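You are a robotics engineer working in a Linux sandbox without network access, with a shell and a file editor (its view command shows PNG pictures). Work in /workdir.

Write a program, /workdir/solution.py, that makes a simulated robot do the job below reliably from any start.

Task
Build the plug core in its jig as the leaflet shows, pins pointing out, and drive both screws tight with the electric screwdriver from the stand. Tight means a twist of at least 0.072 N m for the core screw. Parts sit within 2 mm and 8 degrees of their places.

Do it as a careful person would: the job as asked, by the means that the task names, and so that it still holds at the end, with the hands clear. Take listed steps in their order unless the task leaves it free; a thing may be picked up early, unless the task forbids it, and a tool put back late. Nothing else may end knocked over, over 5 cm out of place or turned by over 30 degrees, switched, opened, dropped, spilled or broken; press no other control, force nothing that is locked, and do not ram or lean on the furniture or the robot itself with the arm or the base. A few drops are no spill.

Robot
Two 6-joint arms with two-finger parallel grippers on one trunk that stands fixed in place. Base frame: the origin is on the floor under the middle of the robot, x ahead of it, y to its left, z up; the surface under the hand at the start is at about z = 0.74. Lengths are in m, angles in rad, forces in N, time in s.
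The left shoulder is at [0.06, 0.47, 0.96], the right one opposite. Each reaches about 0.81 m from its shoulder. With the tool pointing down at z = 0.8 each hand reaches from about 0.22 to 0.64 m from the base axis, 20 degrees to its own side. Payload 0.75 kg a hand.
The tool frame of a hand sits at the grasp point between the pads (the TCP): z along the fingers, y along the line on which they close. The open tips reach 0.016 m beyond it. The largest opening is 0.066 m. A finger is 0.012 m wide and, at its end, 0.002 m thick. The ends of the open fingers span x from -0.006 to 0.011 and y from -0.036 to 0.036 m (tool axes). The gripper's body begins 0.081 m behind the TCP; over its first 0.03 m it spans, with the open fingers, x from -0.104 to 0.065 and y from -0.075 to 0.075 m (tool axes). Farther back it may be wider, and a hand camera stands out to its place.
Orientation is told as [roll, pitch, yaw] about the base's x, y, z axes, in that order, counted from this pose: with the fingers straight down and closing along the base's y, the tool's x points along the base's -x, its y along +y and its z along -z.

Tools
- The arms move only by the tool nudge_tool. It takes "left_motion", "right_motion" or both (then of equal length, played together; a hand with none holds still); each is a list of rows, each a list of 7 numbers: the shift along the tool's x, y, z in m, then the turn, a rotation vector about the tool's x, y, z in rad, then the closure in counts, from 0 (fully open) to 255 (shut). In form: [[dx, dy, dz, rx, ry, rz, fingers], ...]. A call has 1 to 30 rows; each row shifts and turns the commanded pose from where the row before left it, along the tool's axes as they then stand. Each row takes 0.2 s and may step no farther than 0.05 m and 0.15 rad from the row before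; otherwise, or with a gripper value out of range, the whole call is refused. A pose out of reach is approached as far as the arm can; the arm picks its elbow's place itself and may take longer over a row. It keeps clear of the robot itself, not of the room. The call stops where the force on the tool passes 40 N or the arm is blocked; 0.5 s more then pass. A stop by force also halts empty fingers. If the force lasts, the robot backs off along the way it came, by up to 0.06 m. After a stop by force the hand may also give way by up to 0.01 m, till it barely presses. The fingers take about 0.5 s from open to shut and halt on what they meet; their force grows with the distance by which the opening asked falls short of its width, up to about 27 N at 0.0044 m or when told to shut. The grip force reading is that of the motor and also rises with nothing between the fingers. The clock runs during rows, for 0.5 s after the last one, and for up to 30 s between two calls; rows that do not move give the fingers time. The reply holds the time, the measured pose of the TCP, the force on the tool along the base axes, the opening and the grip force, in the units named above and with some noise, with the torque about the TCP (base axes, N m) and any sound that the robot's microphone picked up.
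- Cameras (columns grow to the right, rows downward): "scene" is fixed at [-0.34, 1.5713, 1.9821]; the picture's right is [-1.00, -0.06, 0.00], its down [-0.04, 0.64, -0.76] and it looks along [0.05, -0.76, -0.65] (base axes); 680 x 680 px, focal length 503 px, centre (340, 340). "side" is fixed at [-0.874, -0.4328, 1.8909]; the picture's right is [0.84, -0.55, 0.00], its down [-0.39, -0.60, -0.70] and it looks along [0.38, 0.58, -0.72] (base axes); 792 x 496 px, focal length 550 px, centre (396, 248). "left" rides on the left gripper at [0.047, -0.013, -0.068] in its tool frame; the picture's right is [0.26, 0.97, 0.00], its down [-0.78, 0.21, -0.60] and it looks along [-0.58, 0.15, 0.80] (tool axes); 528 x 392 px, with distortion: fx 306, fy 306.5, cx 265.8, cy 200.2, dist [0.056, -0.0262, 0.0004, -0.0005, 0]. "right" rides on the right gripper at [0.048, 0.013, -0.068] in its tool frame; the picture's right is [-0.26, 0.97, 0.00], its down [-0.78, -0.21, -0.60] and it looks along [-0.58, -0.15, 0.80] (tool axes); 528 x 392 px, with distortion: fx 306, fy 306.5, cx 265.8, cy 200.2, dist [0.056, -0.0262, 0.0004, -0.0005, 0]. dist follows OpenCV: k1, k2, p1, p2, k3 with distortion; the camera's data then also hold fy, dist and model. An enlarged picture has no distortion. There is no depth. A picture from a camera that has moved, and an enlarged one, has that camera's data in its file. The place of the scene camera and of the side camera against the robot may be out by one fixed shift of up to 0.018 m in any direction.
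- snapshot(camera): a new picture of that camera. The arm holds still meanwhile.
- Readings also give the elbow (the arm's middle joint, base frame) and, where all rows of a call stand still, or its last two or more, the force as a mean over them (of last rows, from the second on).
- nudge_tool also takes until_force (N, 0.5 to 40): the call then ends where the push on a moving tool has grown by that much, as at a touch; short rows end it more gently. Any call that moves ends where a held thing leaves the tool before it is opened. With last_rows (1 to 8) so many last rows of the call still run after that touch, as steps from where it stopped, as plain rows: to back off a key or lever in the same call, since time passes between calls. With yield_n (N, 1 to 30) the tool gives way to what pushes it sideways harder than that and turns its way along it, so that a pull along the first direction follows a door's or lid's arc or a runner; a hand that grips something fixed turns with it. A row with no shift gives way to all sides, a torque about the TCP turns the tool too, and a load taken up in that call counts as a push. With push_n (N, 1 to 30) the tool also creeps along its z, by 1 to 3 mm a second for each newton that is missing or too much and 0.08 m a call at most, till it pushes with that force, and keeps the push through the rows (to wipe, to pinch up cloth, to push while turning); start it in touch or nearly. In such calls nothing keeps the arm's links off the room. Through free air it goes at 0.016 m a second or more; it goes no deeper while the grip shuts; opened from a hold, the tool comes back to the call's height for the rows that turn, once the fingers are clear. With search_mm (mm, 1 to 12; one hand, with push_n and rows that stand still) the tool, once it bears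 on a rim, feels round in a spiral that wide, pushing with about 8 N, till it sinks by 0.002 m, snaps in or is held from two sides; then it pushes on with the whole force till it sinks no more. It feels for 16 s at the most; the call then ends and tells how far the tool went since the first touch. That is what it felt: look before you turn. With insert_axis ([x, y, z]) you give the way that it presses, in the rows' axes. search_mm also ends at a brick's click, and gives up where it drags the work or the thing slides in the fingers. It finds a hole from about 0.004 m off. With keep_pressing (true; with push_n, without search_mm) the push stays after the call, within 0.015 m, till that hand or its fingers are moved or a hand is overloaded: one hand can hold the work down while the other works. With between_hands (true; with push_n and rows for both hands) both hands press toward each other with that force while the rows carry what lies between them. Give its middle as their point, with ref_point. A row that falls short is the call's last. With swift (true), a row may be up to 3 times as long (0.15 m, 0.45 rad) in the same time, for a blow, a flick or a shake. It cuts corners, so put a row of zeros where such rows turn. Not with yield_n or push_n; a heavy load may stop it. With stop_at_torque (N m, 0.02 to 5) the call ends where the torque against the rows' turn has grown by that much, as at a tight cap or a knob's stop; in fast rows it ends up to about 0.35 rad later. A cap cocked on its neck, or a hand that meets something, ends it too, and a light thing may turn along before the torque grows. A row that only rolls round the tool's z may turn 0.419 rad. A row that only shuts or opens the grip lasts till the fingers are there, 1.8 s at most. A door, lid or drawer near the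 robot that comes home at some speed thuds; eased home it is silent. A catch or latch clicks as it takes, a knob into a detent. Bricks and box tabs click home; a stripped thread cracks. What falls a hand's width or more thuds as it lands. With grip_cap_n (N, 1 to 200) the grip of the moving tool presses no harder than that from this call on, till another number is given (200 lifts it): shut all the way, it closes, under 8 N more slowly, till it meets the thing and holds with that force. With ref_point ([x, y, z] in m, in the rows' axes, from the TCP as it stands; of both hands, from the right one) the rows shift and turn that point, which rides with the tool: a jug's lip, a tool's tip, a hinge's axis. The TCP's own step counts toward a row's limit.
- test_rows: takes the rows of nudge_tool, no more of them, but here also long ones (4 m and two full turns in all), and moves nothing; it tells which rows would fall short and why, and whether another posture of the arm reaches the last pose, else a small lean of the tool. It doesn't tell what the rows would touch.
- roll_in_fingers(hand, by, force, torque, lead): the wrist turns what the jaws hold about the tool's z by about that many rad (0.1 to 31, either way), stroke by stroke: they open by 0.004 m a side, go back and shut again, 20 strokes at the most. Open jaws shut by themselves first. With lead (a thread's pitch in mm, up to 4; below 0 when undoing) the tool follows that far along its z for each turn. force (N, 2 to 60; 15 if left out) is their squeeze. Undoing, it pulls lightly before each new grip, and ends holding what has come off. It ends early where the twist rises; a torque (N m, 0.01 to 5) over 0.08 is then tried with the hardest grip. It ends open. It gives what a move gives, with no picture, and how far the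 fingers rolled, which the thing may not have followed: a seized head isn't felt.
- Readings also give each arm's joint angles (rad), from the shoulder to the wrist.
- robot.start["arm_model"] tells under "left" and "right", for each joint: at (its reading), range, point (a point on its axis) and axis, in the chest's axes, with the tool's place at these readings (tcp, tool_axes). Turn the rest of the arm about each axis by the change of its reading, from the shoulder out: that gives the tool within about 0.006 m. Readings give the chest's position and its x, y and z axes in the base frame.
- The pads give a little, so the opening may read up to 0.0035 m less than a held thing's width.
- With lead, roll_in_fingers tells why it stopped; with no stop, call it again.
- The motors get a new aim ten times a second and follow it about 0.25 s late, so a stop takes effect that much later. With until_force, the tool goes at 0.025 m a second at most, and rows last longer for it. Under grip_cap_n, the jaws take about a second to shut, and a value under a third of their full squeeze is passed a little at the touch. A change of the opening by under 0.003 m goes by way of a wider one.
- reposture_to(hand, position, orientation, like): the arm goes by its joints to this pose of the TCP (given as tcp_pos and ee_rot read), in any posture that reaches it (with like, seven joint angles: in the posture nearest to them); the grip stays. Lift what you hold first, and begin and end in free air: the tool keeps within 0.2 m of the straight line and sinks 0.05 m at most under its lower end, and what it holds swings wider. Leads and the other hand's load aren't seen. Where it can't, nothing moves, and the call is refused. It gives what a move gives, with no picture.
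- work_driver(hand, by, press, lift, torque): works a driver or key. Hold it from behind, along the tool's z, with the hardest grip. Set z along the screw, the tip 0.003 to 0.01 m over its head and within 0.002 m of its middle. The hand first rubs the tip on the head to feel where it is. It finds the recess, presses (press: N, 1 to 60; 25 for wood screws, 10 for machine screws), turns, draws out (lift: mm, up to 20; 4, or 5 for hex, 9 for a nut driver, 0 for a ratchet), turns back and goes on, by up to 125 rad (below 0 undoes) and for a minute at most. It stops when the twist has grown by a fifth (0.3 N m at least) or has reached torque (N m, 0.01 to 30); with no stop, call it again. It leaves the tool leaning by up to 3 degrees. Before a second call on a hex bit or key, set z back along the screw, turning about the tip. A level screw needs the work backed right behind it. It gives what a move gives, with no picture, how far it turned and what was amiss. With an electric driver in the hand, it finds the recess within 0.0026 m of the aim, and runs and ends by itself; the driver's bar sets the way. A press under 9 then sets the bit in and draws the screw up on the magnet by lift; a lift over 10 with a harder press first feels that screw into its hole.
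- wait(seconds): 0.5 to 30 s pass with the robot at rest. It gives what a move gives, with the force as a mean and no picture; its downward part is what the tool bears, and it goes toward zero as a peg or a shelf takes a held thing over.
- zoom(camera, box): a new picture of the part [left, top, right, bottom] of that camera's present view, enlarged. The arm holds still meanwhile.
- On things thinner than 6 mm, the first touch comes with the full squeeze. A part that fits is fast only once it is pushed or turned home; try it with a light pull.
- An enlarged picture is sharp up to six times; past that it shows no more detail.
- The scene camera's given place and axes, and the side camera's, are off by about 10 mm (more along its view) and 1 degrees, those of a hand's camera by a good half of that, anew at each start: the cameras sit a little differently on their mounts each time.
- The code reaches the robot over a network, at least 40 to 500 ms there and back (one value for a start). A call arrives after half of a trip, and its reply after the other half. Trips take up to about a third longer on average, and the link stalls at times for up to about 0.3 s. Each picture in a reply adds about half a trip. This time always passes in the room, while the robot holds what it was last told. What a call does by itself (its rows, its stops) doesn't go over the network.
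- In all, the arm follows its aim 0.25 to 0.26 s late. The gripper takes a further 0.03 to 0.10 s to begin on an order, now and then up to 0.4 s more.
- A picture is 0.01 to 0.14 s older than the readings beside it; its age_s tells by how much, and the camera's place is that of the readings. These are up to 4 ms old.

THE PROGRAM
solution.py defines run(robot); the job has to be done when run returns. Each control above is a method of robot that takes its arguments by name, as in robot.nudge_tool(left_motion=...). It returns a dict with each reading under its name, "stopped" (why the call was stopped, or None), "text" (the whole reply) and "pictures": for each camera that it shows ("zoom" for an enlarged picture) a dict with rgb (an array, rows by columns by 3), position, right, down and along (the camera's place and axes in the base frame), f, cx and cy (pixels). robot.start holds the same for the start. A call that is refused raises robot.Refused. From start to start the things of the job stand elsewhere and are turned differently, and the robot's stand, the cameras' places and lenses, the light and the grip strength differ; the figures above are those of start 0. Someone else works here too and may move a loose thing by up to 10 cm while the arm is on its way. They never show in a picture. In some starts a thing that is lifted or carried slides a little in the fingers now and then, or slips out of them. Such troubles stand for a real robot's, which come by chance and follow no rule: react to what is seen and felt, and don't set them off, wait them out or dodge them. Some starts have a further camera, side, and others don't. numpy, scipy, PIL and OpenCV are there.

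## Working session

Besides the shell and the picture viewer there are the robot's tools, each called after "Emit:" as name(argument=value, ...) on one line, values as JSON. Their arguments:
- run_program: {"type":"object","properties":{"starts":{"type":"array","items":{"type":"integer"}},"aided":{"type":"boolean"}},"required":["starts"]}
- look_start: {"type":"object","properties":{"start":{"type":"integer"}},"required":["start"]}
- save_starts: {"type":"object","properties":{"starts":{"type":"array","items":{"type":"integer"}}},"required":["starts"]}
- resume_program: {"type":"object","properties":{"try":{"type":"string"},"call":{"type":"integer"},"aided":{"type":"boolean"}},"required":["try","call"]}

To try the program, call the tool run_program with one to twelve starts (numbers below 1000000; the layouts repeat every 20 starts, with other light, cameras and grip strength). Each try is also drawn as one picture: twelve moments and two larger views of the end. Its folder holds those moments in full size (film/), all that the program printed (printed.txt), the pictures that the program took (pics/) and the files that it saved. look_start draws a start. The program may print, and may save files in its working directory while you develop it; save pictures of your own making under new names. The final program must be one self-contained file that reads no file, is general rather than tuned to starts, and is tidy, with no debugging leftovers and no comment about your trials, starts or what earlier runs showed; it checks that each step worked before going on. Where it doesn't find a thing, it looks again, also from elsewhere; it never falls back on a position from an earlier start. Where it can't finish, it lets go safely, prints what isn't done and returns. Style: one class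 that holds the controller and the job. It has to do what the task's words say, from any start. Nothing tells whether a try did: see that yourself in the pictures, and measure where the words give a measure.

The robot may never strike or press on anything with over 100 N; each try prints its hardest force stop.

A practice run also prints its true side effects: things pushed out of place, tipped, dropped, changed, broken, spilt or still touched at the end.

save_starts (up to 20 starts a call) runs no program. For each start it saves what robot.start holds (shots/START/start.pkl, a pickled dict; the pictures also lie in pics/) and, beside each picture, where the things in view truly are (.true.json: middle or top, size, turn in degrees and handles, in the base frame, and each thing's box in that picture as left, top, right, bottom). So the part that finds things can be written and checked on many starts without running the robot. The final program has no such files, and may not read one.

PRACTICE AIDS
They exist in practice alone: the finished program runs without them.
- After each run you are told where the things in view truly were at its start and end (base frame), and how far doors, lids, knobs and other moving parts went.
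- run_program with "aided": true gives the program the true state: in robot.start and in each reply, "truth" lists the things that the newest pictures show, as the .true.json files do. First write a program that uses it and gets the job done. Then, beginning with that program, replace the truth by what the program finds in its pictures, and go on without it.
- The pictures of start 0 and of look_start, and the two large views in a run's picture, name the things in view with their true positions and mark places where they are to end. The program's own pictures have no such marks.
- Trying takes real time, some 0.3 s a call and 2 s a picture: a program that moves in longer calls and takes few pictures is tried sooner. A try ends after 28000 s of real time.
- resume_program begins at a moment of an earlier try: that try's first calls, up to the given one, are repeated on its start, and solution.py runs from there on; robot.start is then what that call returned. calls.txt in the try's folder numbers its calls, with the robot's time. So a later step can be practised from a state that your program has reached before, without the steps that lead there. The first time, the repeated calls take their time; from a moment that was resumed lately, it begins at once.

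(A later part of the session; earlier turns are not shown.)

Emit:
run_program(starts=[103,107,111,112,113,114,117,118], aided=true)

```text
start 103: the program ran to its end; ended at 2271 s after 1546 calls; force stops 0; side effects: hc tools power is still touched; picture: runs/042_start103/film.png
truly, at the start (base frame, m): core shell middle [0.394, 0.273, 0.75], turned -95.0 degrees; core cover middle [0.379, 0.154, 0.752], turned -170.0 degrees; contact fork middle [0.343, -0.129, 0.752], turned -83.0 degrees; divider middle [0.356, -0.234, 0.752], turned -83.0 degrees; thermal cutout middle [0.465, 0.01, 0.748], turned 13.0 degrees; prong carrier middle [0.304, -0.173, 0.752], turned -83.0 degrees; electric cross screwdriver middle [0.439, -0.18, 0.899], turned -90.0 degrees; way bar (green end pushed in: it drives in; red: o middle [0.434, -0.18, 0.848], slid to 0.005 (shut -0.005, open 0.005); electric cross screwdriver shaft middle [0.44, -0.18, 0.795], turned to 0.0 degrees (shut 0.0, open 360.0); core parts holder middle [0.328, -0.183, 0.745], turned -83.0 degrees; shell tray middle [0.39, 0.227, 0.747], turned -95.0 degrees; core leaflet middle [0.635, -0.005, 0.873], turned -89.0 degrees
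truly, at the end (base frame, m): core shell middle [0.224, 0.094, 0.788], turned -152.0 degrees; core cover middle [0.23, 0.086, 0.787], turned -152.0 degrees; contact fork middle [0.222, 0.086, 0.785], turned -152.0 degrees; thermal cutout middle [0.236, 0.094, 0.771], turned 39.0 degrees; prong carrier middle [0.213, 0.081, 0.813], turned -147.0 degrees; core screw middle [0.22, 0.079, 0.775], turned -148.0 degrees; electric cross screwdriver middle [0.318, -0.032, 0.797], turned 138.0 degrees; way bar (green end pushed in: it drives in; red: o middle [0.297, 0.014, 0.796], slid to 0.005 (shut -0.005, open 0.005); electric cross screwdriver shaft middle [0.265, 0.058, 0.794], turned to -5955.5 degrees (shut 0.0, open 360.0); core parts holder middle [0.333, -0.186, 0.745], turned -84.0 degrees; shell tray middle [0.39, 0.227, 0.747], turned -95.0 degrees; rocker switch middle [0.275, 0.565, 0.765], turned -90.0 degrees; cord inlet middle [0.275, 0.508, 0.755], turned -90.0 degrees; safety shutter middle [0.34, 0.507, 0.75], turned -90.0 degrees; safety shutter middle [0.34, 0.565, 0.75], turned -90.0 degrees; surge module middle [0.275, 0.623, 0.754], turned -90.0 degrees
truly, parts that move: way bar (green end pushed in: it drives in; red: o slides from -5 (shut) to 5 (open) mm: 5 at the start, 5 to 5 on the way, 5 at the end; electric cross screwdriver shaft turns from 0 (shut) to 360 (open) degrees: 0 at the start, -5955.5 to 0.3 on the way, -5955.5 at the end
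Mishap: dropped second fork
Mishap: dropped cutout
Mishap: dropped carrier
Mishap: dropped cover
Mishap: dropped first screw
Mishap: dropped second screw
Mishap: the bit has not stayed firmly in the second screw
Mishap: the bit missed the hole of the stand
Mishap: the bit missed the hole of the stand
Mishap: the bit missed the hole of the stand
Mishap: the bit missed the hole of the stand
Mishap: the bit missed the hole of the stand
Mishap: the bit missed the hole of the stand
Mishap: the bit missed the hole of the stand
Mishap: the bit missed the hole of the stand
Mishap: the bit missed the hole of the stand
Mishap: the bit missed the hole of the stand
Mishap: the bit missed the hole of the stand
t
    raise RuntimeError("too many mishaps in one step")
RuntimeError: too many mishaps in one step

Mishap: the bit missed the hole of the stand
Mishap: the bit missed the hole of the stand
Mishap: the bit missed the hole of the stand
Mishap: the bit missed the hole of the stand
Mishap: the bit missed the hole of the stand
Mishap: the bit missed the hole of the stand
Mishap: the hand has met something
Mishap: the hand has met something
Mishap: the hand has met something
Cannot go on: dev time limit
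Not done: the first screw is not tight; the second screw is not tight; the driver is not back in its stand

start 107: the program ran to its end; ended at 1433 s after 985 calls; force stops 0; side effects: none; picture: runs/042_start107/film.png
truly, at the start (base frame, m): core shell middle [0.373, 0.324, 0.75], turned -95.0 degrees; core cover middle [0.389, 0.23, 0.752], turned 53.0 degrees; prong carrier middle [0.264, -0.168, 0.752], turned -97.0 degrees; electric cross screwdriver middle [0.439, -0.18, 0.899], turned -90.0 degrees; core parts holder middle [0.284, -0.184, 0.745], turned -97.0 degrees; shell tray middle [0.369, 0.277, 0.747], turned -95.0 degrees; core leaflet middle [0.615, 0.152, 0.873], turned -77.0 degrees
truly, at the end (base frame, m): core shell middle [0.37, 0.035, 0.758], turned -90.0 degrees; core cover middle [0.389, 0.23, 0.752], turned 53.0 degrees; thermal cutout middle [0.228, 0.016, 0.748], turned -98.0 degrees; prong carrier middle [0.264, -0.169, 0.752], turned -97.0 degrees; rocker switch middle [0.275, 0.565, 0.765], turned -90.0 degrees; cord inlet middle [0.275, 0.507, 0.755], turned -90.0 degrees; safety shutter middle [0.34, 0.507, 0.75], turned -90.0 degrees; safety shutter middle [0.34, 0.565, 0.75], turned -90.0 degrees; socket face middle [0.409, 0.507, 0.75], turned -90.0 degrees; socket face middle [0.409, 0.565, 0.75], turned -90.0 degrees; strip parts tray middle [0.345, 0.565, 0.747], turned -90.0 degrees; safety shutter middle [0.34, 0.623, 0.75], turned -90.0 degrees; surge module middle [0.275, 0.623, 0.754], turned -90.0 degrees; socket face middle [0.409, 0.623, 0.75], turned -90.0 degrees; shell tray middle [0.369, 0.277, 0.747], turned -95.0 degrees; electric cross screwdriver middle [0.439, -0.18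, 0.899], turned -90.0 degrees
truly, parts that move: way bar (green end pushed in: it drives in; red: o slides from -5 (shut) to 5 (open) mm: 5 at the start, 5 to 5 on the way, 5 at the end; electric cross screwdriver shaft turns from 0 (shut) to 360 (open) degrees: 0 at the start, 0 to 0 on the way, 0 at the end
Mishap: dropped second fork
Mishap: the fingers missed the cutout
Mishap: the fingers missed the cutout
Mishap: the fingers missed the cutout
Mishap: the fingers missed the cutout
Mishap: the fingers missed the cutout
Mishap: the fingers missed the cutout
Mishap: the fingers missed the cutout
Mishap: the fingers missed the cutout
Mishap: the fingers missed the cutout
Mishap: the fingers missed the cutout
Mishap: the fingers missed the cutout
Mishap: the fingers missed the cutout
t
    raise RuntimeError("too many mishaps in one step")
RuntimeError: too many mishaps in one step

Not done: the cutout is not fitted; the carrier is not fitted; the cover is not fitted; the first screw is not fitted; the second screw is not fitted; the first screw is not tight; the second screw is not tight

start 111: the program ran to its end; ended at 1422 s after 934 calls; force stops 0; side effects: none; picture: runs/042_start111/film.png
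truly, at the start (base frame, m): core shell middle [0.384, 0.267, 0.75], turned 154.0 degrees; core cover middle [0.315, 0.138, 0.752], turned -83.0 degrees; contact fork middle [0.388, -0.095, 0.752], turned -94.0 degrees; contact fork middle [0.384, -0.147, 0.752], turned -94.0 degrees; divider middle [0.38, -0.201, 0.752], turned -94.0 degrees; prong carrier middle [0.341, -0.131, 0.752], turned -94.0 degrees; core screw middle [0.338, -0.176, 0.755], turned -94.0 degrees; core screw middle [0.336, -0.208, 0.755], turned -94.0 degrees; electric cross screwdriver middle [0.489, -0.18, 0.899], turned -90.0 degrees; way bar (green end pushed in: it drives in; red: o middle [0.484, -0.18, 0.848], slid to 0.005 (shut -0.005, open 0.005); electric cross screwdriver shaft middle [0.49, -0.18, 0.795], turned to 0.0 degrees (shut 0.0, open 360.0); shell tray middle [0.344, 0.204, 0.747], turned -119.0 degrees; core parts holder middle [0.362, -0.146, 0.745], turned -94.0 degrees; core leaflet middle [0.636, 0.235, 0.873], turned -93.0 degrees
truly, at the end (base frame, m): core shell middle [0.42, 0.035, 0.758], turned -90.0 degrees; core cover middle [0.42, 0.036, 0.768], turned -90.0 degrees; contact fork middle [0.427, 0.033, 0.764], turned -89.0 degrees; prong carrier middle [0.42, 0.004, 0.764], turned -90.0 degrees; core screw middle [0.437, 0.04, 0.769], turned 61.0 degrees; core screw middle [0.404, 0.039, 0.769], turned -7.0 degrees; rocker switch middle [0.325, 0.565, 0.765], turned -90.0 degrees; cord inlet middle [0.325, 0.507, 0.755], turned -90.0 degrees; surge module middle [0.325, 0.623, 0.754], turned -90.0 degrees; safety shutter middle [0.39, 0.507, 0.75], turned -90.0 degrees; safety shutter middle [0.39, 0.565, 0.75], turned -90.0 degrees; strip parts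 tray middle [0.395, 0.565, 0.747], turned -90.0 degrees; safety shutter middle [0.39, 0.623, 0.75], turned -90.0 degrees; socket face middle [0.459, 0.507, 0.75], turned -90.0 degrees; socket face middle [0.459, 0.565, 0.75], turned -90.0 degrees; socket face middle [0.459, 0.623, 0.75], turned -90.0 degrees
truly, parts that move: way bar (green end pushed in: it drives in; red: o slides from -5 (shut) to 5 (open) mm: 5 at the start, 5 to 5 on the way, 5 at the end; electric cross screwdriver shaft turns from 0 (shut) to 360 (open) degrees: 0 at the start, -9569.6 to 0 on the way, -9569.6 at the end
Mishap: dropped shell
Mishap: dropped second fork
Mishap: dropped carrier
The plug core is built and both screws are tight.

start 112: the program ran to its end; ended at 1697 s after 1071 calls; force stops 0; side effects: none; picture: runs/042_start112/film.png
truly, at the start (base frame, m): core shell middle [0.512, 0.307, 0.75], turned 165.0 degrees; core cover middle [0.464, 0.225, 0.752], turned -104.0 degrees; contact fork middle [0.399, 0.005, 0.752], turned -64.0 degrees; contact fork middle [0.422, -0.042, 0.752], turned -64.0 degrees; divider middle [0.445, -0.091, 0.752], turned -64.0 degrees; thermal cutout middle [0.383, -0.185, 0.748], turned 151.0 degrees; prong carrier middle [0.376, -0.05, 0.752], turned -64.0 degrees; core screw middle [0.396, -0.09, 0.755], turned -64.0 degrees; core screw middle [0.41, -0.119, 0.755], turned -64.0 degrees; shell tray middle [0.515, 0.286, 0.747], turned -119.0 degrees; core parts holder middle [0.402, -0.052, 0.745], turned -64.0 degrees; electric cross screwdriver middle [0.589, -0.18, 0.899], turned -90.0 degrees; way bar (green end pushed in: it drives in; red: o middle [0.584, -0.18, 0.848], slid to 0.005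 (shut -0.005, open 0.005); cord inlet middle [0.425, 0.507, 0.755], turned -90.0 degrees; electric cross screwdriver shaft middle [0.59, -0.18, 0.795], turned to 0.0 degrees (shut 0.0, open 360.0); safety shutter middle [0.49, 0.507, 0.75], turned -90.0 degrees
truly, at the end (base frame, m): core shell middle [0.52, 0.035, 0.758], turned -90.0 degrees; core cover middle [0.519, 0.036, 0.768], turned -88.0 degrees; contact fork middle [0.527, 0.034, 0.764], turned -90.0 degrees; contact fork middle [0.513, 0.034, 0.764], turned -89.0 degrees; divider middle [0.52, 0.034, 0.764], turned -89.0 degrees; thermal cutout middle [0.519, 0.054, 0.764], turned -90.0 degrees; prong carrier middle [0.52, 0.004, 0.764], turned -89.0 degrees; core screw middle [0.536, 0.04, 0.769], turned 5.0 degrees; core screw middle [0.503, 0.04, 0.769], turned 63.0 degrees; rocker switch middle [0.425, 0.565, 0.765], turned -90.0 degrees; cord inlet middle [0.425, 0.507, 0.755], turned -90.0 degrees; surge module middle [0.425, 0.623, 0.754], turned -90.0 degrees; safety shutter middle [0.49, 0.507, 0.75], turned -90.0 degrees; safety shutter middle [0.49, 0.565, 0.75], turned -90.0 degrees; strip parts tray middle [0.495, 0.565, 0.747], turned -90.0 degrees; safety shutter middle [0.49, 0.623, 0.75], turned -90.0 degrees
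truly, parts that move: way bar (green end pushed in: it drives in; red: o slides from -5 (shut) to 5 (open) mm: 5 at the start, 5 to 5 on the way, 5 at the end; electric cross screwdriver shaft turns from 0 (shut) to 360 (open) degrees: 0 at the start, -9822 to 0.1 on the way, -9822 at the end
Mishap: the fingers missed the shell
Mishap: dropped shell
Mishap: dropped cutout
Mishap: dropped carrier
Mishap: dropped cover
The plug core is built and both screws are tight.

start 113: the program ran to its end; ended at 2834 s after 1506 calls; force stops 0; side effects: hc tools power is still touched; picture: runs/042_start113/film.png
truly, at the start (base frame, m): core shell middle [0.352, 0.277, 0.75], turned -71.0 degrees; core cover middle [0.374, 0.173, 0.752], turned -113.0 degrees; contact fork middle [0.409, -0.136, 0.752], turned -62.0 degrees; contact fork middle [0.433, -0.182, 0.752], turned -62.0 degrees; divider middle [0.458, -0.23, 0.752], turned -62.0 degrees; thermal cutout middle [0.426, -0.05, 0.748], turned -4.0 degrees; prong carrier middle [0.388, -0.191, 0.752], turned -62.0 degrees; electric cross screwdriver middle [0.539, -0.18, 0.899], turned -90.0 degrees; way bar (green end pushed in: it drives in; red: o middle [0.534, -0.18, 0.848], slid to 0.005 (shut -0.005, open 0.005); core parts holder middle [0.414, -0.192, 0.745], turned -62.0 degrees; shell tray middle [0.368, 0.232, 0.747], turned -71.0 degrees; core leaflet middle [0.668, 0.11, 0.873], turned -102.0 degrees
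truly, at the end (base frame, m): core shell middle [0.47, 0.035, 0.758], turned -91.0 degrees; core cover middle [0.47, 0.036, 0.768], turned -90.0 degrees; contact fork middle [0.477, 0.033, 0.764], turned -91.0 degrees; contact fork middle [0.463, 0.034, 0.764], turned -91.0 degrees; divider middle [0.47, 0.034, 0.764], turned -91.0 degrees; thermal cutout middle [0.471, 0.054, 0.764], turned -91.0 degrees; prong carrier middle [0.469, 0.004, 0.764], turned -91.0 degrees; core screw middle [0.487, 0.04, 0.769], turned -110.0 degrees; core screw middle [0.454, 0.04, 0.769], turned 126.0 degrees; electric cross screwdriver middle [0.455, 0.036, 0.959], turned -82.0 degrees; electric cross screwdriver shaft middle [0.455, 0.039, 0.855], turned to -9334.1 degrees (shut 0.0, open 360.0); core leaflet middle [0.668, 0.11, 0.873], turned -102.0 degrees; core parts holder middle [0.413, -0.189, 0.745], turned -64.0 degrees; rocker switch middle [0.375, 0.565, 0.765], turned -90.0 degrees; shell tray middle [0.368, 0.232, 0.747], turned -71.0 degrees; cord inlet middle [0.375, 0.508, 0.755], turned -90.0 degrees
truly, parts that move: way bar (green end pushed in: it drives in; red: o slides from -5 (shut) to 5 (open) mm: 5 at the start, 5 to 5 on the way, 5 at the end; electric cross screwdriver shaft turns from 0 (shut) to 360 (open) degrees: 0 at the start, -9334.1 to 0 on the way, -9334.1 at the end
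Mishap: dropped shell
Mishap: dropped second fork
Mishap: there is no room for that grip on the second fork
Mishap: the second fork is not where it was
Mishap: the second fork is not where it was
Mishap: the second fork is not where it was
Mishap: the second fork is not where it was
Mishap: the second fork is not where it was
Mishap: dropped divider
Mishap: dropped carrier
Mishap: dropped first screw
Mishap: the first screw does not go home
Mishap: dropped second screw
')
                               ^^^^^^^^^^^^^^^^^^^^^^^^^^^^^^^^^^^^
RuntimeError: dev time limit

Cannot go on: dev time limit
Not done: the first screw is not tight; the second screw is not tight; the driver is not back in its stand

start 114: the program ran to its end; ended at 1811 s after 854 calls; force stops 0; side effects: none; picture: runs/042_start114/film.png
truly, at the start (base frame, m): core shell middle [0.344, 0.361, 0.75], turned -75.0 degrees; core cover middle [0.325, 0.275, 0.752], turned -72.0 degrees; contact fork middle [0.37, -0.048, 0.752], turned -120.0 degrees; contact fork middle [0.343, -0.093, 0.752], turned -120.0 degrees; divider middle [0.316, -0.139, 0.752], turned -120.0 degrees; thermal cutout middle [0.329, -0.25, 0.748], turned 20.0 degrees; prong carrier middle [0.312, -0.059, 0.752], turned -120.0 degrees; electric cross screwdriver middle [0.439, -0.13, 0.899], turned -90.0 degrees; way bar (green end pushed in: it drives in; red: o middle [0.434, -0.13, 0.848], slid to 0.005 (shut -0.005, open 0.005); electric cross screwdriver shaft middle [0.44, -0.13, 0.795], turned to 0.0 degrees (shut 0.0, open 360.0); core parts holder middle [0.324, -0.082, 0.745], turned -120.0 degrees; shell tray middle [0.345, 0.334, 0.747], turned -92.0 degrees; core leaflet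 middle [0.648, 0.238, 0.873], turned -77.0 degrees; socket face middle [0.409, 0.557, 0.75], turned -90.0 degrees; cord inlet middle [0.275, 0.557, 0.755], turned -90.0 degrees
truly, at the end (base frame, m): core shell middle [0.258, -0.001, 0.746], turned 63.0 degrees; core cover middle [0.325, 0.275, 0.752], turned -72.0 degrees; contact fork middle [0.253, 0.003, 0.752], turned 63.0 degrees; contact fork middle [0.265, -0.002, 0.754], turned 62.0 degrees; divider middle [0.368, 0.018, 0.748], turned -90.0 degrees; prong carrier middle [0.313, -0.057, 0.752], turned -120.0 degrees; cord inlet middle [0.275, 0.557, 0.755], turned -90.0 degrees; safety shutter middle [0.34, 0.615, 0.75], turned -90.0 degrees; socket face middle [0.409, 0.557, 0.75], turned -90.0 degrees; strip parts tray middle [0.345, 0.615, 0.747], turned -90.0 degrees; socket face middle [0.409, 0.615, 0.75], turned -90.0 degrees; safety shutter middle [0.34, 0.673, 0.75], turned -90.0 degrees; socket face middle [0.409, 0.673, 0.75], turned -90.0 degrees; shell tray middle [0.345, 0.334, 0.747], turned -92.0 degrees; housing tray middle [0.44, -0.7, 0.747], turned -90.0 degrees; gasket middle [0.398, -0.742, 0.747], turned -90.0 degrees
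truly, parts that move: way bar (green end pushed in: it drives in; red: o slides from -5 (shut) to 5 (open) mm: 5 at the start, 5 to 5 on the way, 5 at the end; electric cross screwdriver shaft turns from 0 (shut) to 360 (open) degrees: 0 at the start, 0 to 0 on the way, 0 at the end
Mishap: dropped second fork
Mishap: dropped divider
Mishap: no hand can get at the divider
Mishap: the divider is not where it was
Mishap: the fingers missed the divider
Mishap: the divider is not where it was
Mishap: the divider is not where it was
Mishap: the divider is not where it was
Mishap: the fingers missed the divider
Mishap: the fingers missed the divider
Mishap: the fingers missed the divider
Mishap: the divider is not where it was
Mishap: the fingers missed the divider
t
    raise RuntimeError("too many mishaps in one step")
RuntimeError: too many mishaps in one step

Not done: the divider is not fitted; the cutout is not fitted; the carrier is not fitted; the cover is not fitted; the first screw is not fitted; the second screw is not fitted; the first screw is not tight; the second screw is not tight

start 117: the program ran to its end; ended at 2574 s after 1782 calls; force stops 0; side effects: hc cover is still touched; picture: runs/042_start117/film.png
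truly, at the start (base frame, m): core shell middle [0.425, 0.157, 0.75], turned 122.0 degrees; core cover middle [0.375, 0.076, 0.752], turned -162.0 degrees; divider middle [0.354, -0.169, 0.752], turned -79.0 degrees; thermal cutout middle [0.428, -0.126, 0.748], turned 33.0 degrees; prong carrier middle [0.298, -0.111, 0.752], turned -79.0 degrees; electric cross screwdriver middle [0.539, -0.23, 0.899], turned -90.0 degrees; way bar (green end pushed in: it drives in; red: o middle [0.534, -0.23, 0.848], slid to 0.005 (shut -0.005, open 0.005); shell tray middle [0.39, 0.117, 0.747], turned -117.0 degrees; core parts holder middle [0.322, -0.12, 0.745], turned -79.0 degrees; core leaflet middle [0.743, 0.034, 0.873], turned -79.0 degrees; cord inlet middle [0.375, 0.457, 0.755], turned -90.0 degrees
truly, at the end (base frame, m): core shell middle [0.47, -0.015, 0.758], turned -90.0 degrees; core cover middle [0.482, -0.027, 0.819], turned -94.0 degrees; thermal cutout middle [0.47, 0.004, 0.764], turned 90.0 degrees; prong carrier middle [0.47, -0.046, 0.764], turned -90.0 degrees; shell tray middle [0.39, 0.117, 0.747], turned -117.0 degrees; core parts holder middle [0.321, -0.122, 0.745], turned -79.0 degrees; electric cross screwdriver middle [0.539, -0.23, 0.899], turned -90.0 degrees; core leaflet middle [0.743, 0.034, 0.873], turned -79.0 degrees
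truly, parts that move: way bar (green end pushed in: it drives in; red: o slides from -5 (shut) to 5 (open) mm: 5 at the start, 5 to 5 on the way, 5 at the end; electric cross screwdriver shaft turns from 0 (shut) to 360 (open) degrees: 0 at the start, 0 to 0 on the way, 0 at the end
Mishap: dropped second fork
Mishap: dropped carrier
Mishap: the fingers missed the carrier
Mishap: dropped cover
Mishap: the cover does not go home
')
                               ^^^^^^^^^^^^^^^^^^^^^^^^^^^^^^^^^^^^
RuntimeError: dev time limit

Cannot go on: dev time limit
Not done: the cover is not fitted; the first screw is not fitted; the second screw is not fitted; the first screw is not tight; the second screw is not tight

start 118: the program ran to its end; ended at 2435 s after 979 calls; force stops 0; side effects: none; picture: runs/042_start118/film.png
truly, at the start (base frame, m): core shell middle [0.494, 0.28, 0.75], turned -124.0 degrees; core cover middle [0.43, 0.182, 0.752], turned -57.0 degrees; contact fork middle [0.35, -0.167, 0.752], turned -69.0 degrees; contact fork middle [0.369, -0.215, 0.752], turned -69.0 degrees; divider middle [0.388, -0.266, 0.752], turned -69.0 degrees; thermal cutout middle [0.383, 0.053, 0.748], turned 19.0 degrees; prong carrier middle [0.323, -0.219, 0.752], turned -69.0 degrees; core screw middle [0.351, -0.291, 0.755], turned -69.0 degrees; electric cross screwdriver middle [0.539, -0.23, 0.899], turned -90.0 degrees; way bar (green end pushed in: it drives in; red: o middle [0.534, -0.23, 0.848], slid to 0.005 (shut -0.005, open 0.005); core parts holder middle [0.348, -0.223, 0.745], turned -69.0 degrees; shell tray middle [0.467, 0.241, 0.747], turned -124.0 degrees
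truly, at the end (base frame, m): core shell middle [0.47, -0.015, 0.758], turned -90.0 degrees; core cover middle [0.43, 0.182, 0.752], turned -57.0 degrees; contact fork middle [0.477, -0.016, 0.764], turned -90.0 degrees; contact fork middle [0.373, -0.196, 0.752], turned -108.0 degrees; divider middle [0.388, -0.269, 0.752], turned -68.0 degrees; thermal cutout middle [0.383, 0.053, 0.748], turned 19.0 degrees; prong carrier middle [0.323, -0.221, 0.752], turned -69.0 degrees; core screw middle [0.351, -0.293, 0.755], turned -68.0 degrees; rocker switch middle [0.375, 0.515, 0.765], turned -90.0 degrees; surge module middle [0.375, 0.573, 0.754], turned -90.0 degrees; cord inlet middle [0.375, 0.458, 0.755], turned -90.0 degrees; safety shutter middle [0.44, 0.515, 0.75], turned -90.0 degrees; safety shutter middle [0.44, 0.573, 0.75], turned -90.0 degrees; safety shutter middle [0.44, 0.457, 0.75], turned -90.0 degrees; strip parts tray middle [0.445, 0.515, 0.747], turned -90.0 degrees; socket face middle [0.509, 0.515, 0.75], turned -90.0 degrees
truly, parts that move: way bar (green end pushed in: it drives in; red: o slides from -5 (shut) to 5 (open) mm: 5 at the start, 5 to 5 on the way, 5 at the end; electric cross screwdriver shaft turns from 0 (shut) to 360 (open) degrees: 0 at the start, 0 to 0 on the way, 0 at the end
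Mishap: dropped first fork
Mishap: dropped second fork
Mishap: the second fork is not where it was
Mishap: the second fork is nowhere to be seen
Mishap: the second fork is nowhere to be seen
')
                               ^^^^^^^^^^^^^^^^^^^^^^^^^^^^^^^^^^^^
RuntimeError: dev time limit

Cannot go on: dev time limit
Not done: the second fork is not fitted; the divider is not fitted; the cutout is not fitted; the carrier is not fitted; the cover is not fitted; the first screw is not fitted; the second screw is not fitted; the first screw is not tight; the second screw is not tight
```

```bash
cd /workdir; grep -nE "STEP drive|MISHAP" runs/042_start103/log.txt | head -12; awk '/STEP drive first/{f=1} f' runs/042_start103/log.txt | head -75 | cut -c1-260
```

```text
228:[245] MISHAP dropped second fork
361:[439] MISHAP dropped cutout
426:[539] MISHAP dropped carrier
523:[650] MISHAP dropped cover
573:[735] MISHAP dropped first screw
706:[924] MISHAP dropped second screw
807:[1062] STEP drive first screw
852:[1131] STEP drive second screw
880:[1171] MISHAP the bit has not stayed firmly in the second screw
894:[1202] MISHAP the bit missed the hole of the stand
910:[1222] MISHAP the bit missed the hole of the stand
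924:[1242] MISHAP the bit missed the hole of the stand
[1062] STEP drive first screw
[1062] PLAN driver right lean 70 (np.int64(42), 0) at (436.3 -184.9 746.0 | 0.0 0.0 -90.5) stand 1.0s
[1066]  travel r [0.1  0.65 1.79 1.41 1.22 0.75] (2.4 0.2 -2.3 | -0.1 -0.2 -0.4)
[1067]   study r stand 0.90/707 (0.4 0.1 -2.0 | 0.1 -0.2 -0.3) driver 0.95/662 (-0.3 -0.4 -0.0 | 0.0 -0.0 -1.5)
[1072]   approach 5 (-0.2 0.5 0.9 | -0.3 -0.0 0.2)
[1073]   study r stand 0.95/685 (0.3 -0.1 -0.7 | 0.1 -0.4 -0.1) driver 1.00/995 (-0.2 -0.4 -0.0 | 0.0 -0.0 -0.4)
[1074]   approach 1 (-0.5 -0.4 -0.9 | -0.3 0.5 1.0)
[1075]   pinch driver 42 41.6
[1085]   approach 10 (-1.5 -0.0 -1.4 | 0.0 0.4 -0.0)
[1086]  travel r [0.68 0.9  1.14 1.39 1.11 1.2 ] (-0.3 0.1 -0.0 | 0.1 0.2 0.1)
[1087]   study r jig 0.85/762 (0.5 0.0 -1.0 | 0.0 -0.1 0.3) driver 0.96/701 (-0.5 0.0 1.4 | 1.1 -0.1 0.3) shell 0.90/310 (0.7 0.2 -0.0 | 0.0 -0.0 1.3) carrier 0.96/140 (0.0 -1.2 0.0 | 0.0 -0.0 -1.3) cover 0.92/497 (-1.2 -0.8 -0.0 | 0.0 -0.0 0.4) first screw 1.
[1087]   held True 
[1090]   approach 3 (-0.8 0.0 1.6 | 0.3 0.2 -0.0)
[1091]   study r jig 0.87/727 (0.0 -0.2 -0.6 | -0.1 -0.1 0.3) driver 0.97/737 (-0.3 0.0 0.4 | 0.3 0.3 -0.1) shell 0.89/353 (0.6 0.1 -0.0 | 0.0 -0.0 1.4) carrier 0.95/175 (-0.0 -1.3 0.0 | 0.0 -0.0 -1.5) cover 0.90/528 (-1.1 -0.7 -0.0 | 0.0 -0.0 0.5) first screw
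[1091]   held True 
[1095]   approach 4 (-0.4 0.3 0.4 | 0.3 -0.2 -0.1)
[1096]     stir  [-0.7 -1.5  7. ] -2.5
[1097]   study r jig 0.85/695 (-0.0 -0.1 -0.0 | 0.0 -0.0 0.2) driver 0.96/796 (-0.1 -0.0 0.2 | -0.1 -2.0 0.5) shell 0.79/268 (-0.1 -0.3 0.0 | -0.0 -0.0 -1.9) carrier 0.98/160 (0.1 0.1 -0.0 | -0.0 0.0 1.2) cover 0.89/526 (-1.3 0.6 0.0 | -0.0 -0.0 1.9) first scr
[1097]   held True 
[1098] S check [-0.73 -1.78 -2.25] [-0.7, -1.5, 4.5] [([0.387, 0.04, 0.773], 0, 47.0), ([0.354, 0.033, 0.779], 83, -173.0), ([0.386, 0.044, 0.935], 2, -69.0), ([0.387, 0.039, 0.782], None, -259.8)]
[1100]     stir  [ 1.1  1.  -2. ] -0.0
[1102]   study r jig 0.87/752 (-0.0 0.1 -0.5 | 0.0 -0.1 0.2) driver 0.97/726 (0.4 -0.0 -0.3 | 0.0 -0.1 -0.3) shell 0.91/271 (0.1 0.3 -0.0 | 0.0 -0.0 1.2) carrier 0.78/130 (0.5 -0.9 0.0 | 0.0 0.0 -1.2) cover 0.93/513 (-0.5 -0.6 -0.0 | 0.0 -0.0 -0.8) first screw
[1102]   held True 
[1107]   approach 5 (-0.3 -0.1 1.8 | -0.1 0.1 0.0)
[1108]   study r jig 0.87/730 (-0.0 0.1 -0.0 | -0.0 -0.1 0.2) driver 0.95/746 (-0.3 0.0 0.2 | -0.1 0.5 0.1) shell 0.87/281 (0.6 -0.5 -0.0 | 0.0 -0.0 -0.0) carrier 0.98/150 (0.1 -0.7 0.0 | 0.0 0.0 -0.6) cover 0.90/540 (-0.9 0.3 -0.0 | 0.0 -0.0 1.1) first screw 
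[1108]   held True 
[1114]   approach 6 (-0.3 0.3 0.4 | -0.2 0.1 0.1)
[1115]     stir  [-0.5 -1.1  3.5] -2.5
[1116]   study r jig 0.84/727 (-0.0 0.0 -0.0 | -0.1 -0.1 0.2) driver 0.96/766 (0.0 0.0 0.0 | -0.0 -0.1 0.1) shell 0.86/301 (0.6 -0.5 -0.0 | 0.0 -0.0 0.4) carrier 0.94/130 (-0.6 -0.8 0.0 | 0.0 -0.0 -1.7) cover 0.91/557 (-0.9 0.2 -0.0 | 0.0 -0.0 0.9) first screw
[1116]   held True 
[1117] S check [1.75 0.57 0.22] [-0.5, -1.1, 1.0] [([0.387, 0.04, 0.773], 0, 47.0), ([0.354, 0.033, 0.779], 83, -172.0), ([0.388, 0.04, 0.937], 0, -69.0), ([0.389, 0.04, 0.784], None, -259.8)]
[1118] FELT 4.0 [-2.4 -0.9  3.6] [0.   0.15 1.62]
[1119] FELT 16.0 [-1.07 -0.56 13.38] [-2.48  1.06 -2.38]
[1120] FELT 18.6 [ 0.01  1.09 13.29] [-2.63 -0.24 -5.44]
[1121] FELT 21.3 [-0.15  0.07 17.04] [-3.12 -0.69 -5.78]
[1122] FELT 20.3 [-0.92 -0.96 16.81] [-3.19 -0.86 -5.68]
[1123] FELT 19.5 [-1.2  -1.16 15.96] [-3.16 -1.49 -6.24]
[1124] FELT 19.5 [-1.03 -0.95 16.15] [-3.24 -1.42 -6.34]
[1125] FELT 5.0 [2.8 0.5 5.7] [-3.24 -1.08 -6.02]
[1126] FELT 1.0 [1.1 1.3 1.7] [-3.61 -1.44 -7.  ]
[1127]   study r jig 0.85/800 (0.1 0.1 -0.1 | -0.0 -0.1 0.2) driver 0.96/749 (1.1 -0.1 -1.5 | -0.6 0.4 -0.6) shell 0.90/358 (0.7 -0.5 -0.0 | 0.0 -0.0 0.2) carrier 0.93/180 (-0.6 -0.6 0.0 | 0.0 -0.0 -1.1) cover 0.87/583 (-1.7 0.3 -0.0 | 0.0 -0.0 0.5) first scre
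[1127]   held True 
[1128] S check [-0.36  0.04  0.18] [1.1, 1.3, -0.8] [([0.387, 0.039, 0.769], 0, 1.0), ([0.352, 0.032, 0.778], 85, 175.0), ([0.387, 0.038, 0.93], 0, -70.0), ([0.387, 0.039, 0.777], None, -5242.6)]
[1130]     stir  [-0.2  0.8 -2.3] -0.0
[1131] CHECKPOINT drive t=1795
[1131] STEP drive second screw
[1132]  travel r [0.72 0.84 1.3  1.48 1.07 1.09] (-1.0 0.9 -0.7 | -0.1 -0.3 0.2)
[1133]   study r jig 0.84/645 (0.4 -0.4 0.2 | 0.1 -0.0 0.3) driver 0.95/775 (0.2 -0.0 -0.3 | 0.0 -0.6 -0.2) shell 0.85/155 (0.2 1.0 0.0 | -0.0 0.0 -0.9) cover 0.87/469 (-0.7 -0.8 0.0 | -0.0 0.0 -1.0) first screw 1.00/110 (0.0 -0.2 -0.5 | 0.0 0.0 0.0) second sc
[1133]   held True 
[1138]   approach 5 (-1.3 -1.1 -0.0 | -0.5 0.6 0.3)
[1139]   study r jig 0.81/687 (0.1 0.3 -0.5 | 0.1 -0.1 0.3) driver 0.97/757 (-0.0 -0.0 0.0 | 0.0 0.0 -0.1) shell 0.83/158 (-0.0 1.3 -0.0 | 0.0 -0.0 0.1) cover 0.90/495 (-0.7 -1.2 -0.0 | 0.0 -0.0 -1.6) first screw 1.00/90 (0.1 0.1 -2.1 | -0.0 0.0 0.0) second sc
[1139]   held True 
[1145]   approach 6 (0.2 -0.5 0.6 | -0.1 -0.1 0.2)
[1146]     stir  [-2.3 -0.5  2.1] -2.5
[1147]   study r jig 0.78/722 (0.1 -0.6 0.6 | 0.1 -0.2 0.4) driver 0.97/729 (-0.2 0.0 0.2 | -0.0 0.2 0.2) shell 0.93/238 (0.9 0.1 0.0 | -0.0 0.0 -1.8) carrier 0.86/60 (0.2 0.4 -0.0 | -0.0 0.0 0.5) cover 0.89/550 (-1.4 -0.5 0.0 | 0.0 0.0 2.6) first screw 1.00/1
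[1147]   held True 
[1148] S check [ 5.13  0.44 -6.53] [-2.3, -0.5, -0.4] [([0.386, 0.04, 0.769], 0, 3.0), ([0.348, 0.032, 0.784], 122, 105.0), ([0.358, 0.041, 0.929], 0, -70.0), ([0.359, 0.04, 0.776], None, -5267.3)]
[1150]     stir  [ 0.1 -0.2 -2.5] -0.0
[1152]   study r jig 0.84/697 (0.2 -0.1 0.4 | 0.1 -0.1 0.3) driver 0.95/748 (0.0 -0.0 -0.1 | 0.0 -0.1 -0.2) shell 0.89/160 (0.1 -0.1 0.0 | -0.0 0.0 -2.1) cover 0.92/465 (-0.7 -0.4 0.0 | -0.0 0.0 2.1) first screw 1.00/100 (-0.0 -0.2 0.3 | 0.0 0.0 -0.0) second s
[1152]   held True 
[1158]   approach 6 (0.7 -0.3 0.8 | -0.3 -0.2 -0.1)
[1159]   study r jig 0.84/670 (0.1 0.4 -0.7 | 0.1 -0.1 0.3) driver 0.93/772 (-0.1 0.0 0.1 | -0.1 0.1 0.1) shell 0.91/172 (-0.3 0.4 -0.0 | 0.0 -0.0 -1.4) cover 0.92/487 (-0.7 -1.2 -0.0 | 0.0 -0.0 1.4) first screw 1.00/110 (0.0 0.1 -1.5 | -0.0 0.0 -0.0) second s
[1159]   held True 
[1163]   approach 4 (-0.1 0.2 -0.3 | -0.1 0.1 0.0)
[1164]     stir  [-1.2 -0.6  0.2] -2.5
[1165]   study r jig 0.79/687 (0.0 -0.1 0.4 | 0.1 -0.1 0.3) driver 0.96/735 (-0.1 0.0 0.1 | -0.0 0.1 0.1) shell 0.90/189 (0.9 0.3 0.0 | -0.0 0.0 -2.0) carrier 1.00/5 (0.2 -0.0 -0.0 | 0.0 0.0 0.5) cover 0.89/510 (-1.4 -0.7 0.0 | -0.0 0.0 1.9) first screw 1.00/1
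[1165]   held True 
[1166] S check [ 1.5   0.98 -6.8 ] [-1.2, -0.6, -2.3] [([0.386, 0.04, 0.769], 0, 3.0), ([0.354, 0.041, 0.929], 1, -70.0), ([0.355, 0.04, 0.776], None, -5267.3)]
[1167] FELT 4.0 [-1.1  0.9 -0.4] [-1.08 -0.16 -7.31]
[1168] FELT 16.0 [1.34 2.3  5.08] [ -1.95  -2.17 -13.41]
[1169] FELT 19.0 [1.95 2.65 8.24] [ -1.77  -2.5  -14.28]
[1170] FELT 5.0 [-0.6  0.9  2. ] [ -1.66  -2.65 -14.37]
[1171] FELT 1.0 [-0.3  1.  -1. ] [ -1.78  -2.66 -14.27]
[1171] MISHAP the bit has not stayed firmly in the second screw
[1171] TRUTH [('e shell', 370, 35, 758, -90.0, 0), ('e cover', 370, 36, 768, -89.0, 0), ('ct fork', 377, 33, 764, -90.0, 0), ('divider', 370, 34, 764, -90.0, 0), (' cutout', 370, 53, 764, 89.0, 0), ('carrier', 371, 4, 764, -90.0, 0), ('e screw', 387, 40, 769, 
```

```bash
cd /workdir && sed -n 700,807p runs/042_start103/log.txt | grep -vE "approach|travel|stir|lower" | cut -c1-250 | sed -E 's/study.*(second screw.*)/study .. \1/' | tail -42; cat dev/ov.py
```

```text
[924] CHECKPOINT mishap t=1498
[929]   study r jig 0.98/667 (0.1 0.2 -0.4 | -0.1 -0.1 0.0)
[930]   close r second screw [365.25 -64.89 745.07] ['F0.88/292', 'F0.85/287', 'F0.86/157'] 0.4s
[930] CHECKPOINT close t=1505
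[931]   study r jig 0.98/752 (0.1 0.3 -0.7 | 0.0 -0.1 0.2) shell 0.69/325 (-0.2 0.4 0.0 | -0.0 0.0 -1.3) carrier 0.95/235 (0.9 0.7 -0.0 | -0.0 0.0 1.4) cover 0.79/325 (-0.0 0.2 0.0 | 0.0 -0.0 0.4)
[932]   close r second screw [337.72 -26.37 745.75] [] 1.5s
[932] CHECKPOINT close t=1505
[933]   study r holder 0.94/27 (0.1 0.4 0.0 | 0.0 -0.0 -0.0)
[934]   close r second screw [ 355.43 -105.64  747.67] [] 1.0s
[934] CHECKPOINT close t=1505
[936]   close r second screw [363.57 -62.24 744.78] ['F0.79/339', 'F0.73/370', 'F0.63/354'] 0.4s
[936] CHECKPOINT close t=1514
[941]   close l second screw [363.57 -62.24 744.78] ['F0.96/258', 'F0.94/270', 'F0.72/306'] 0.5s
[941] CHECKPOINT close t=1532
[941]  IDENT second screw True 6s F317 [0.88 0.78 0.86] [366. -65. 744.] t84; F317 [0.88 0.78 0.86] [366. -65. 744.] t84; TRUE [(368, -60, 743, 81)]
[941] PLAN second screw right lean 26 (np.float64(8.6), 0) at (371.7 -73.2 742.5 | 83.6 0.0 -143.9) None 0.6s
[947]   study .. second screw 0.98/179 (-0.0 0.8 -1.6 | -0.0 -0.0 -0.1)
[950]   study .. second screw 0.89/304 (0.4 0.1 -0.5 | 0.0 -0.0 1.1)
[967]   pinch second screw 8.6 8.1
[974]   HOLD second screw True (-1.2 -0.6 -0.0 | 0.0 -6.1 -0.3) tilt 1>6 true 8
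[976]   study .. second screw 0.95/181 (-0.0 -0.0 0.0 | 0.0 0.0 -0.0)
[976]   held True (2.1 0.7 38.5 | 1.0 0.2 0.5)
[980]   study r jig 0.96/427 (0.1 0.3 0.2 | 0.4 -0.1 -0.2) shell 0.61/352 (0.5 0.4 0.0 | 0.0 0.0 -0.8) carrier 0.81/375 (-0.5 1.2 0.0 | -0.0 -0.0 1.3) cover 0.85/1043 (0.5 0.0 0.0 | 0.0 0.0 1.1) first screw 0.69/155 (-0.1 -0.2 -0.5 | 0.0 -0.0 0.0) se
[980]   held True (-0.4 0.5 21.1 | -4.7 -5.2 -2.2)
[980]  FEEL second screw [-1.  1.]
[999]   HOLD second screw True (2.0 0.1 -0.1 | 0.1 -13.7 -0.7) tilt 0>14 true 17
[1001]   study r jig 0.99/537 (-0.1 0.3 -0.3 | 0.2 -0.0 0.0) shell 0.86/106 (0.4 0.4 0.0 | 0.0 0.0 -0.8) carrier 1.00/20 (-0.2 -0.0 0.0 | 0.0 -0.0 0.4) cover 0.89/650 (-0.1 -0.2 0.0 | 0.0 0.0 -0.7) first screw 0.85/95 (0.1 0.2 -0.5 | -0.0 0.0 0.0) se
[1001]   held True (4.4 2.9 36.0 | 0.3 -0.2 1.5)
[1003]   study r jig 0.98/697 (-0.1 -0.1 -0.1 | 0.2 -0.1 -0.1) shell 0.89/165 (0.4 0.4 0.0 | 0.0 0.0 -0.4) carrier 0.84/270 (-0.4 1.4 0.0 | -0.0 -0.0 0.3) cover 0.79/1072 (-0.1 -0.2 0.0 | 0.0 0.0 -0.8) first screw 0.78/155 (0.1 0.1 -0.4 | -0.0 0.0 0.
[1003]   held True (1.7 -0.4 21.8 | 5.4 -5.6 -0.0)
[1003]  FEEL second screw [-1. -1.]
[1033]   HOLD second screw True (-0.2 -0.0 0.0 | -0.0 -0.0 -0.9) tilt 1>1 true 35
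[1035]   study .. second screw 0.83/171 (-0.0 0.0 -0.0 | -0.0 -0.0
[1035]   held True (-1.4 1.4 39.7 | 0.5 0.2 -0.4)
[1038]   study r jig 0.95/545 (-0.0 -0.2 0.1 | -0.3 -0.1 -0.4) shell 0.69/556 (0.5 -0.2 0.0 | 0.0 -0.0 -0.4) carrier 0.78/410 (-0.6 0.8 -0.0 | -0.0 -0.0 1.4) cover 0.79/1031 (-1.1 -0.0 0.0 | 0.0 -0.0 -0.5) first screw 0.70/160 (0.1 0.2 1.0 | -0.0 0.0
[1038]   held True (1.3 1.1 22.0 | -4.9 5.1 -0.0)
[1038]  FEEL second screw [1. 1.]
[1062]   study r jig 0.97/570 (0.3 0.0 -0.2 | 0.3 -0.0 0.2) shell 0.83/159 (0.2 -0.2 0.0 | 0.0 0.0 0.0) carrier 0.95/160 (0.2 0.1 -0.0 | 0.0 0.0 1.5) cover 0.84/916 (0.6 -0.0 0.0 | 0.0 0.0 1.1) first screw 0.84/120 (0.1 0.1 -0.5 | -0.0 0.0 0.0) secon
[1062]  SITS second screw True
[1062] TRUTH [('e shell', 370, 35, 758, -90.0, 0), ('e cover', 370, 35, 768, -88.0, 0), ('ct fork', 377, 34, 764, -90.0, 0), ('ct fork', 363, 33, 764, 90.0, 0), ('divider', 370, 34, 764, -90.0, 0), (' cutout', 370, 54, 764, 89.0, 0), ('carrier', 370,
[1062] CHECKPOINT fit t=1703
[1062] STEP drive first screw
# overlay viewer: python dev/ov.py RUN [call numbers...]
import sys; sys.path[:0]=['/workdir','/workdir/dev']
from util import *
import solution as S
def fits(d):
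    out=[]
    with open(d+'/fits.pkl','rb') as f:
        while True:
            try: out.append(pickle.load(f))
            except EOFError: return out
def unstrip(B): return [dict(b,model=S.SHAPES[b['model']] if isinstance(b['model'],str) else S.fingers_shape(b['model'])) for b in B]
def pic(e): return dict(rgb=cv2.imdecode(e['png'],1).astype('f'),f=e['f'],centre=e['centre'])
def draw(p,B,label='',z=1):
    im=cv2.resize(p['rgb'].astype('u1'),None,fx=z,fy=z,interpolation=cv2.INTER_CUBIC); dr=S.render(p,B,S.GREEN)
    for b in B:
        ed=S.visible_edges(p,b,dr,5.0)
        for q,t in zip(ed['pixel'],ed['trust']):
            x,y=np.rint((q+.5)*z-.5).astype(int); im[y:y+1+(z>1),x:x+1+(z>1)]=(255,0,255) if b.get('fitted') else (0,255,255)
    cv2.putText(im,label,(4,14),0,0.45,(255,255,0)); return im
def rd(r): return glob.glob(f'/workdir/runs/{int(r.split("_")[0]):03d}_start{r.split("_")[1] if "_" in r else "*"}')[0]
if __name__=='__main__':
    F=fits(rd(sys.argv[1])); ns=[int(a) for a in sys.argv[2:]]
    T=[draw(pic(e),unstrip(e['out']),f"{e['n']} "+' '.join('%s %.2f'%(b['name'][-6:],b['match']) for b in e['out'] if b['fitted'] and b['shown']>0),2 if len(ns)<3 else 1) for e in F if e['n'] in ns]
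    save(T,min(3,len(T)) if len(T)!=4 else 2)
```

```bash
cd /workdir && grep "^\[1062\]   study" runs/042_start103/log.txt | cut -c200-; python dev/ov.py 42_103 1033 1062
```

```text
 screw 0.84/120 (0.1 0.1 -0.5 | -0.0 0.0 0.0) second screw 0.88/135 (0.0 -0.0 -0.8 | -0.5 1.0 -0.4)
```

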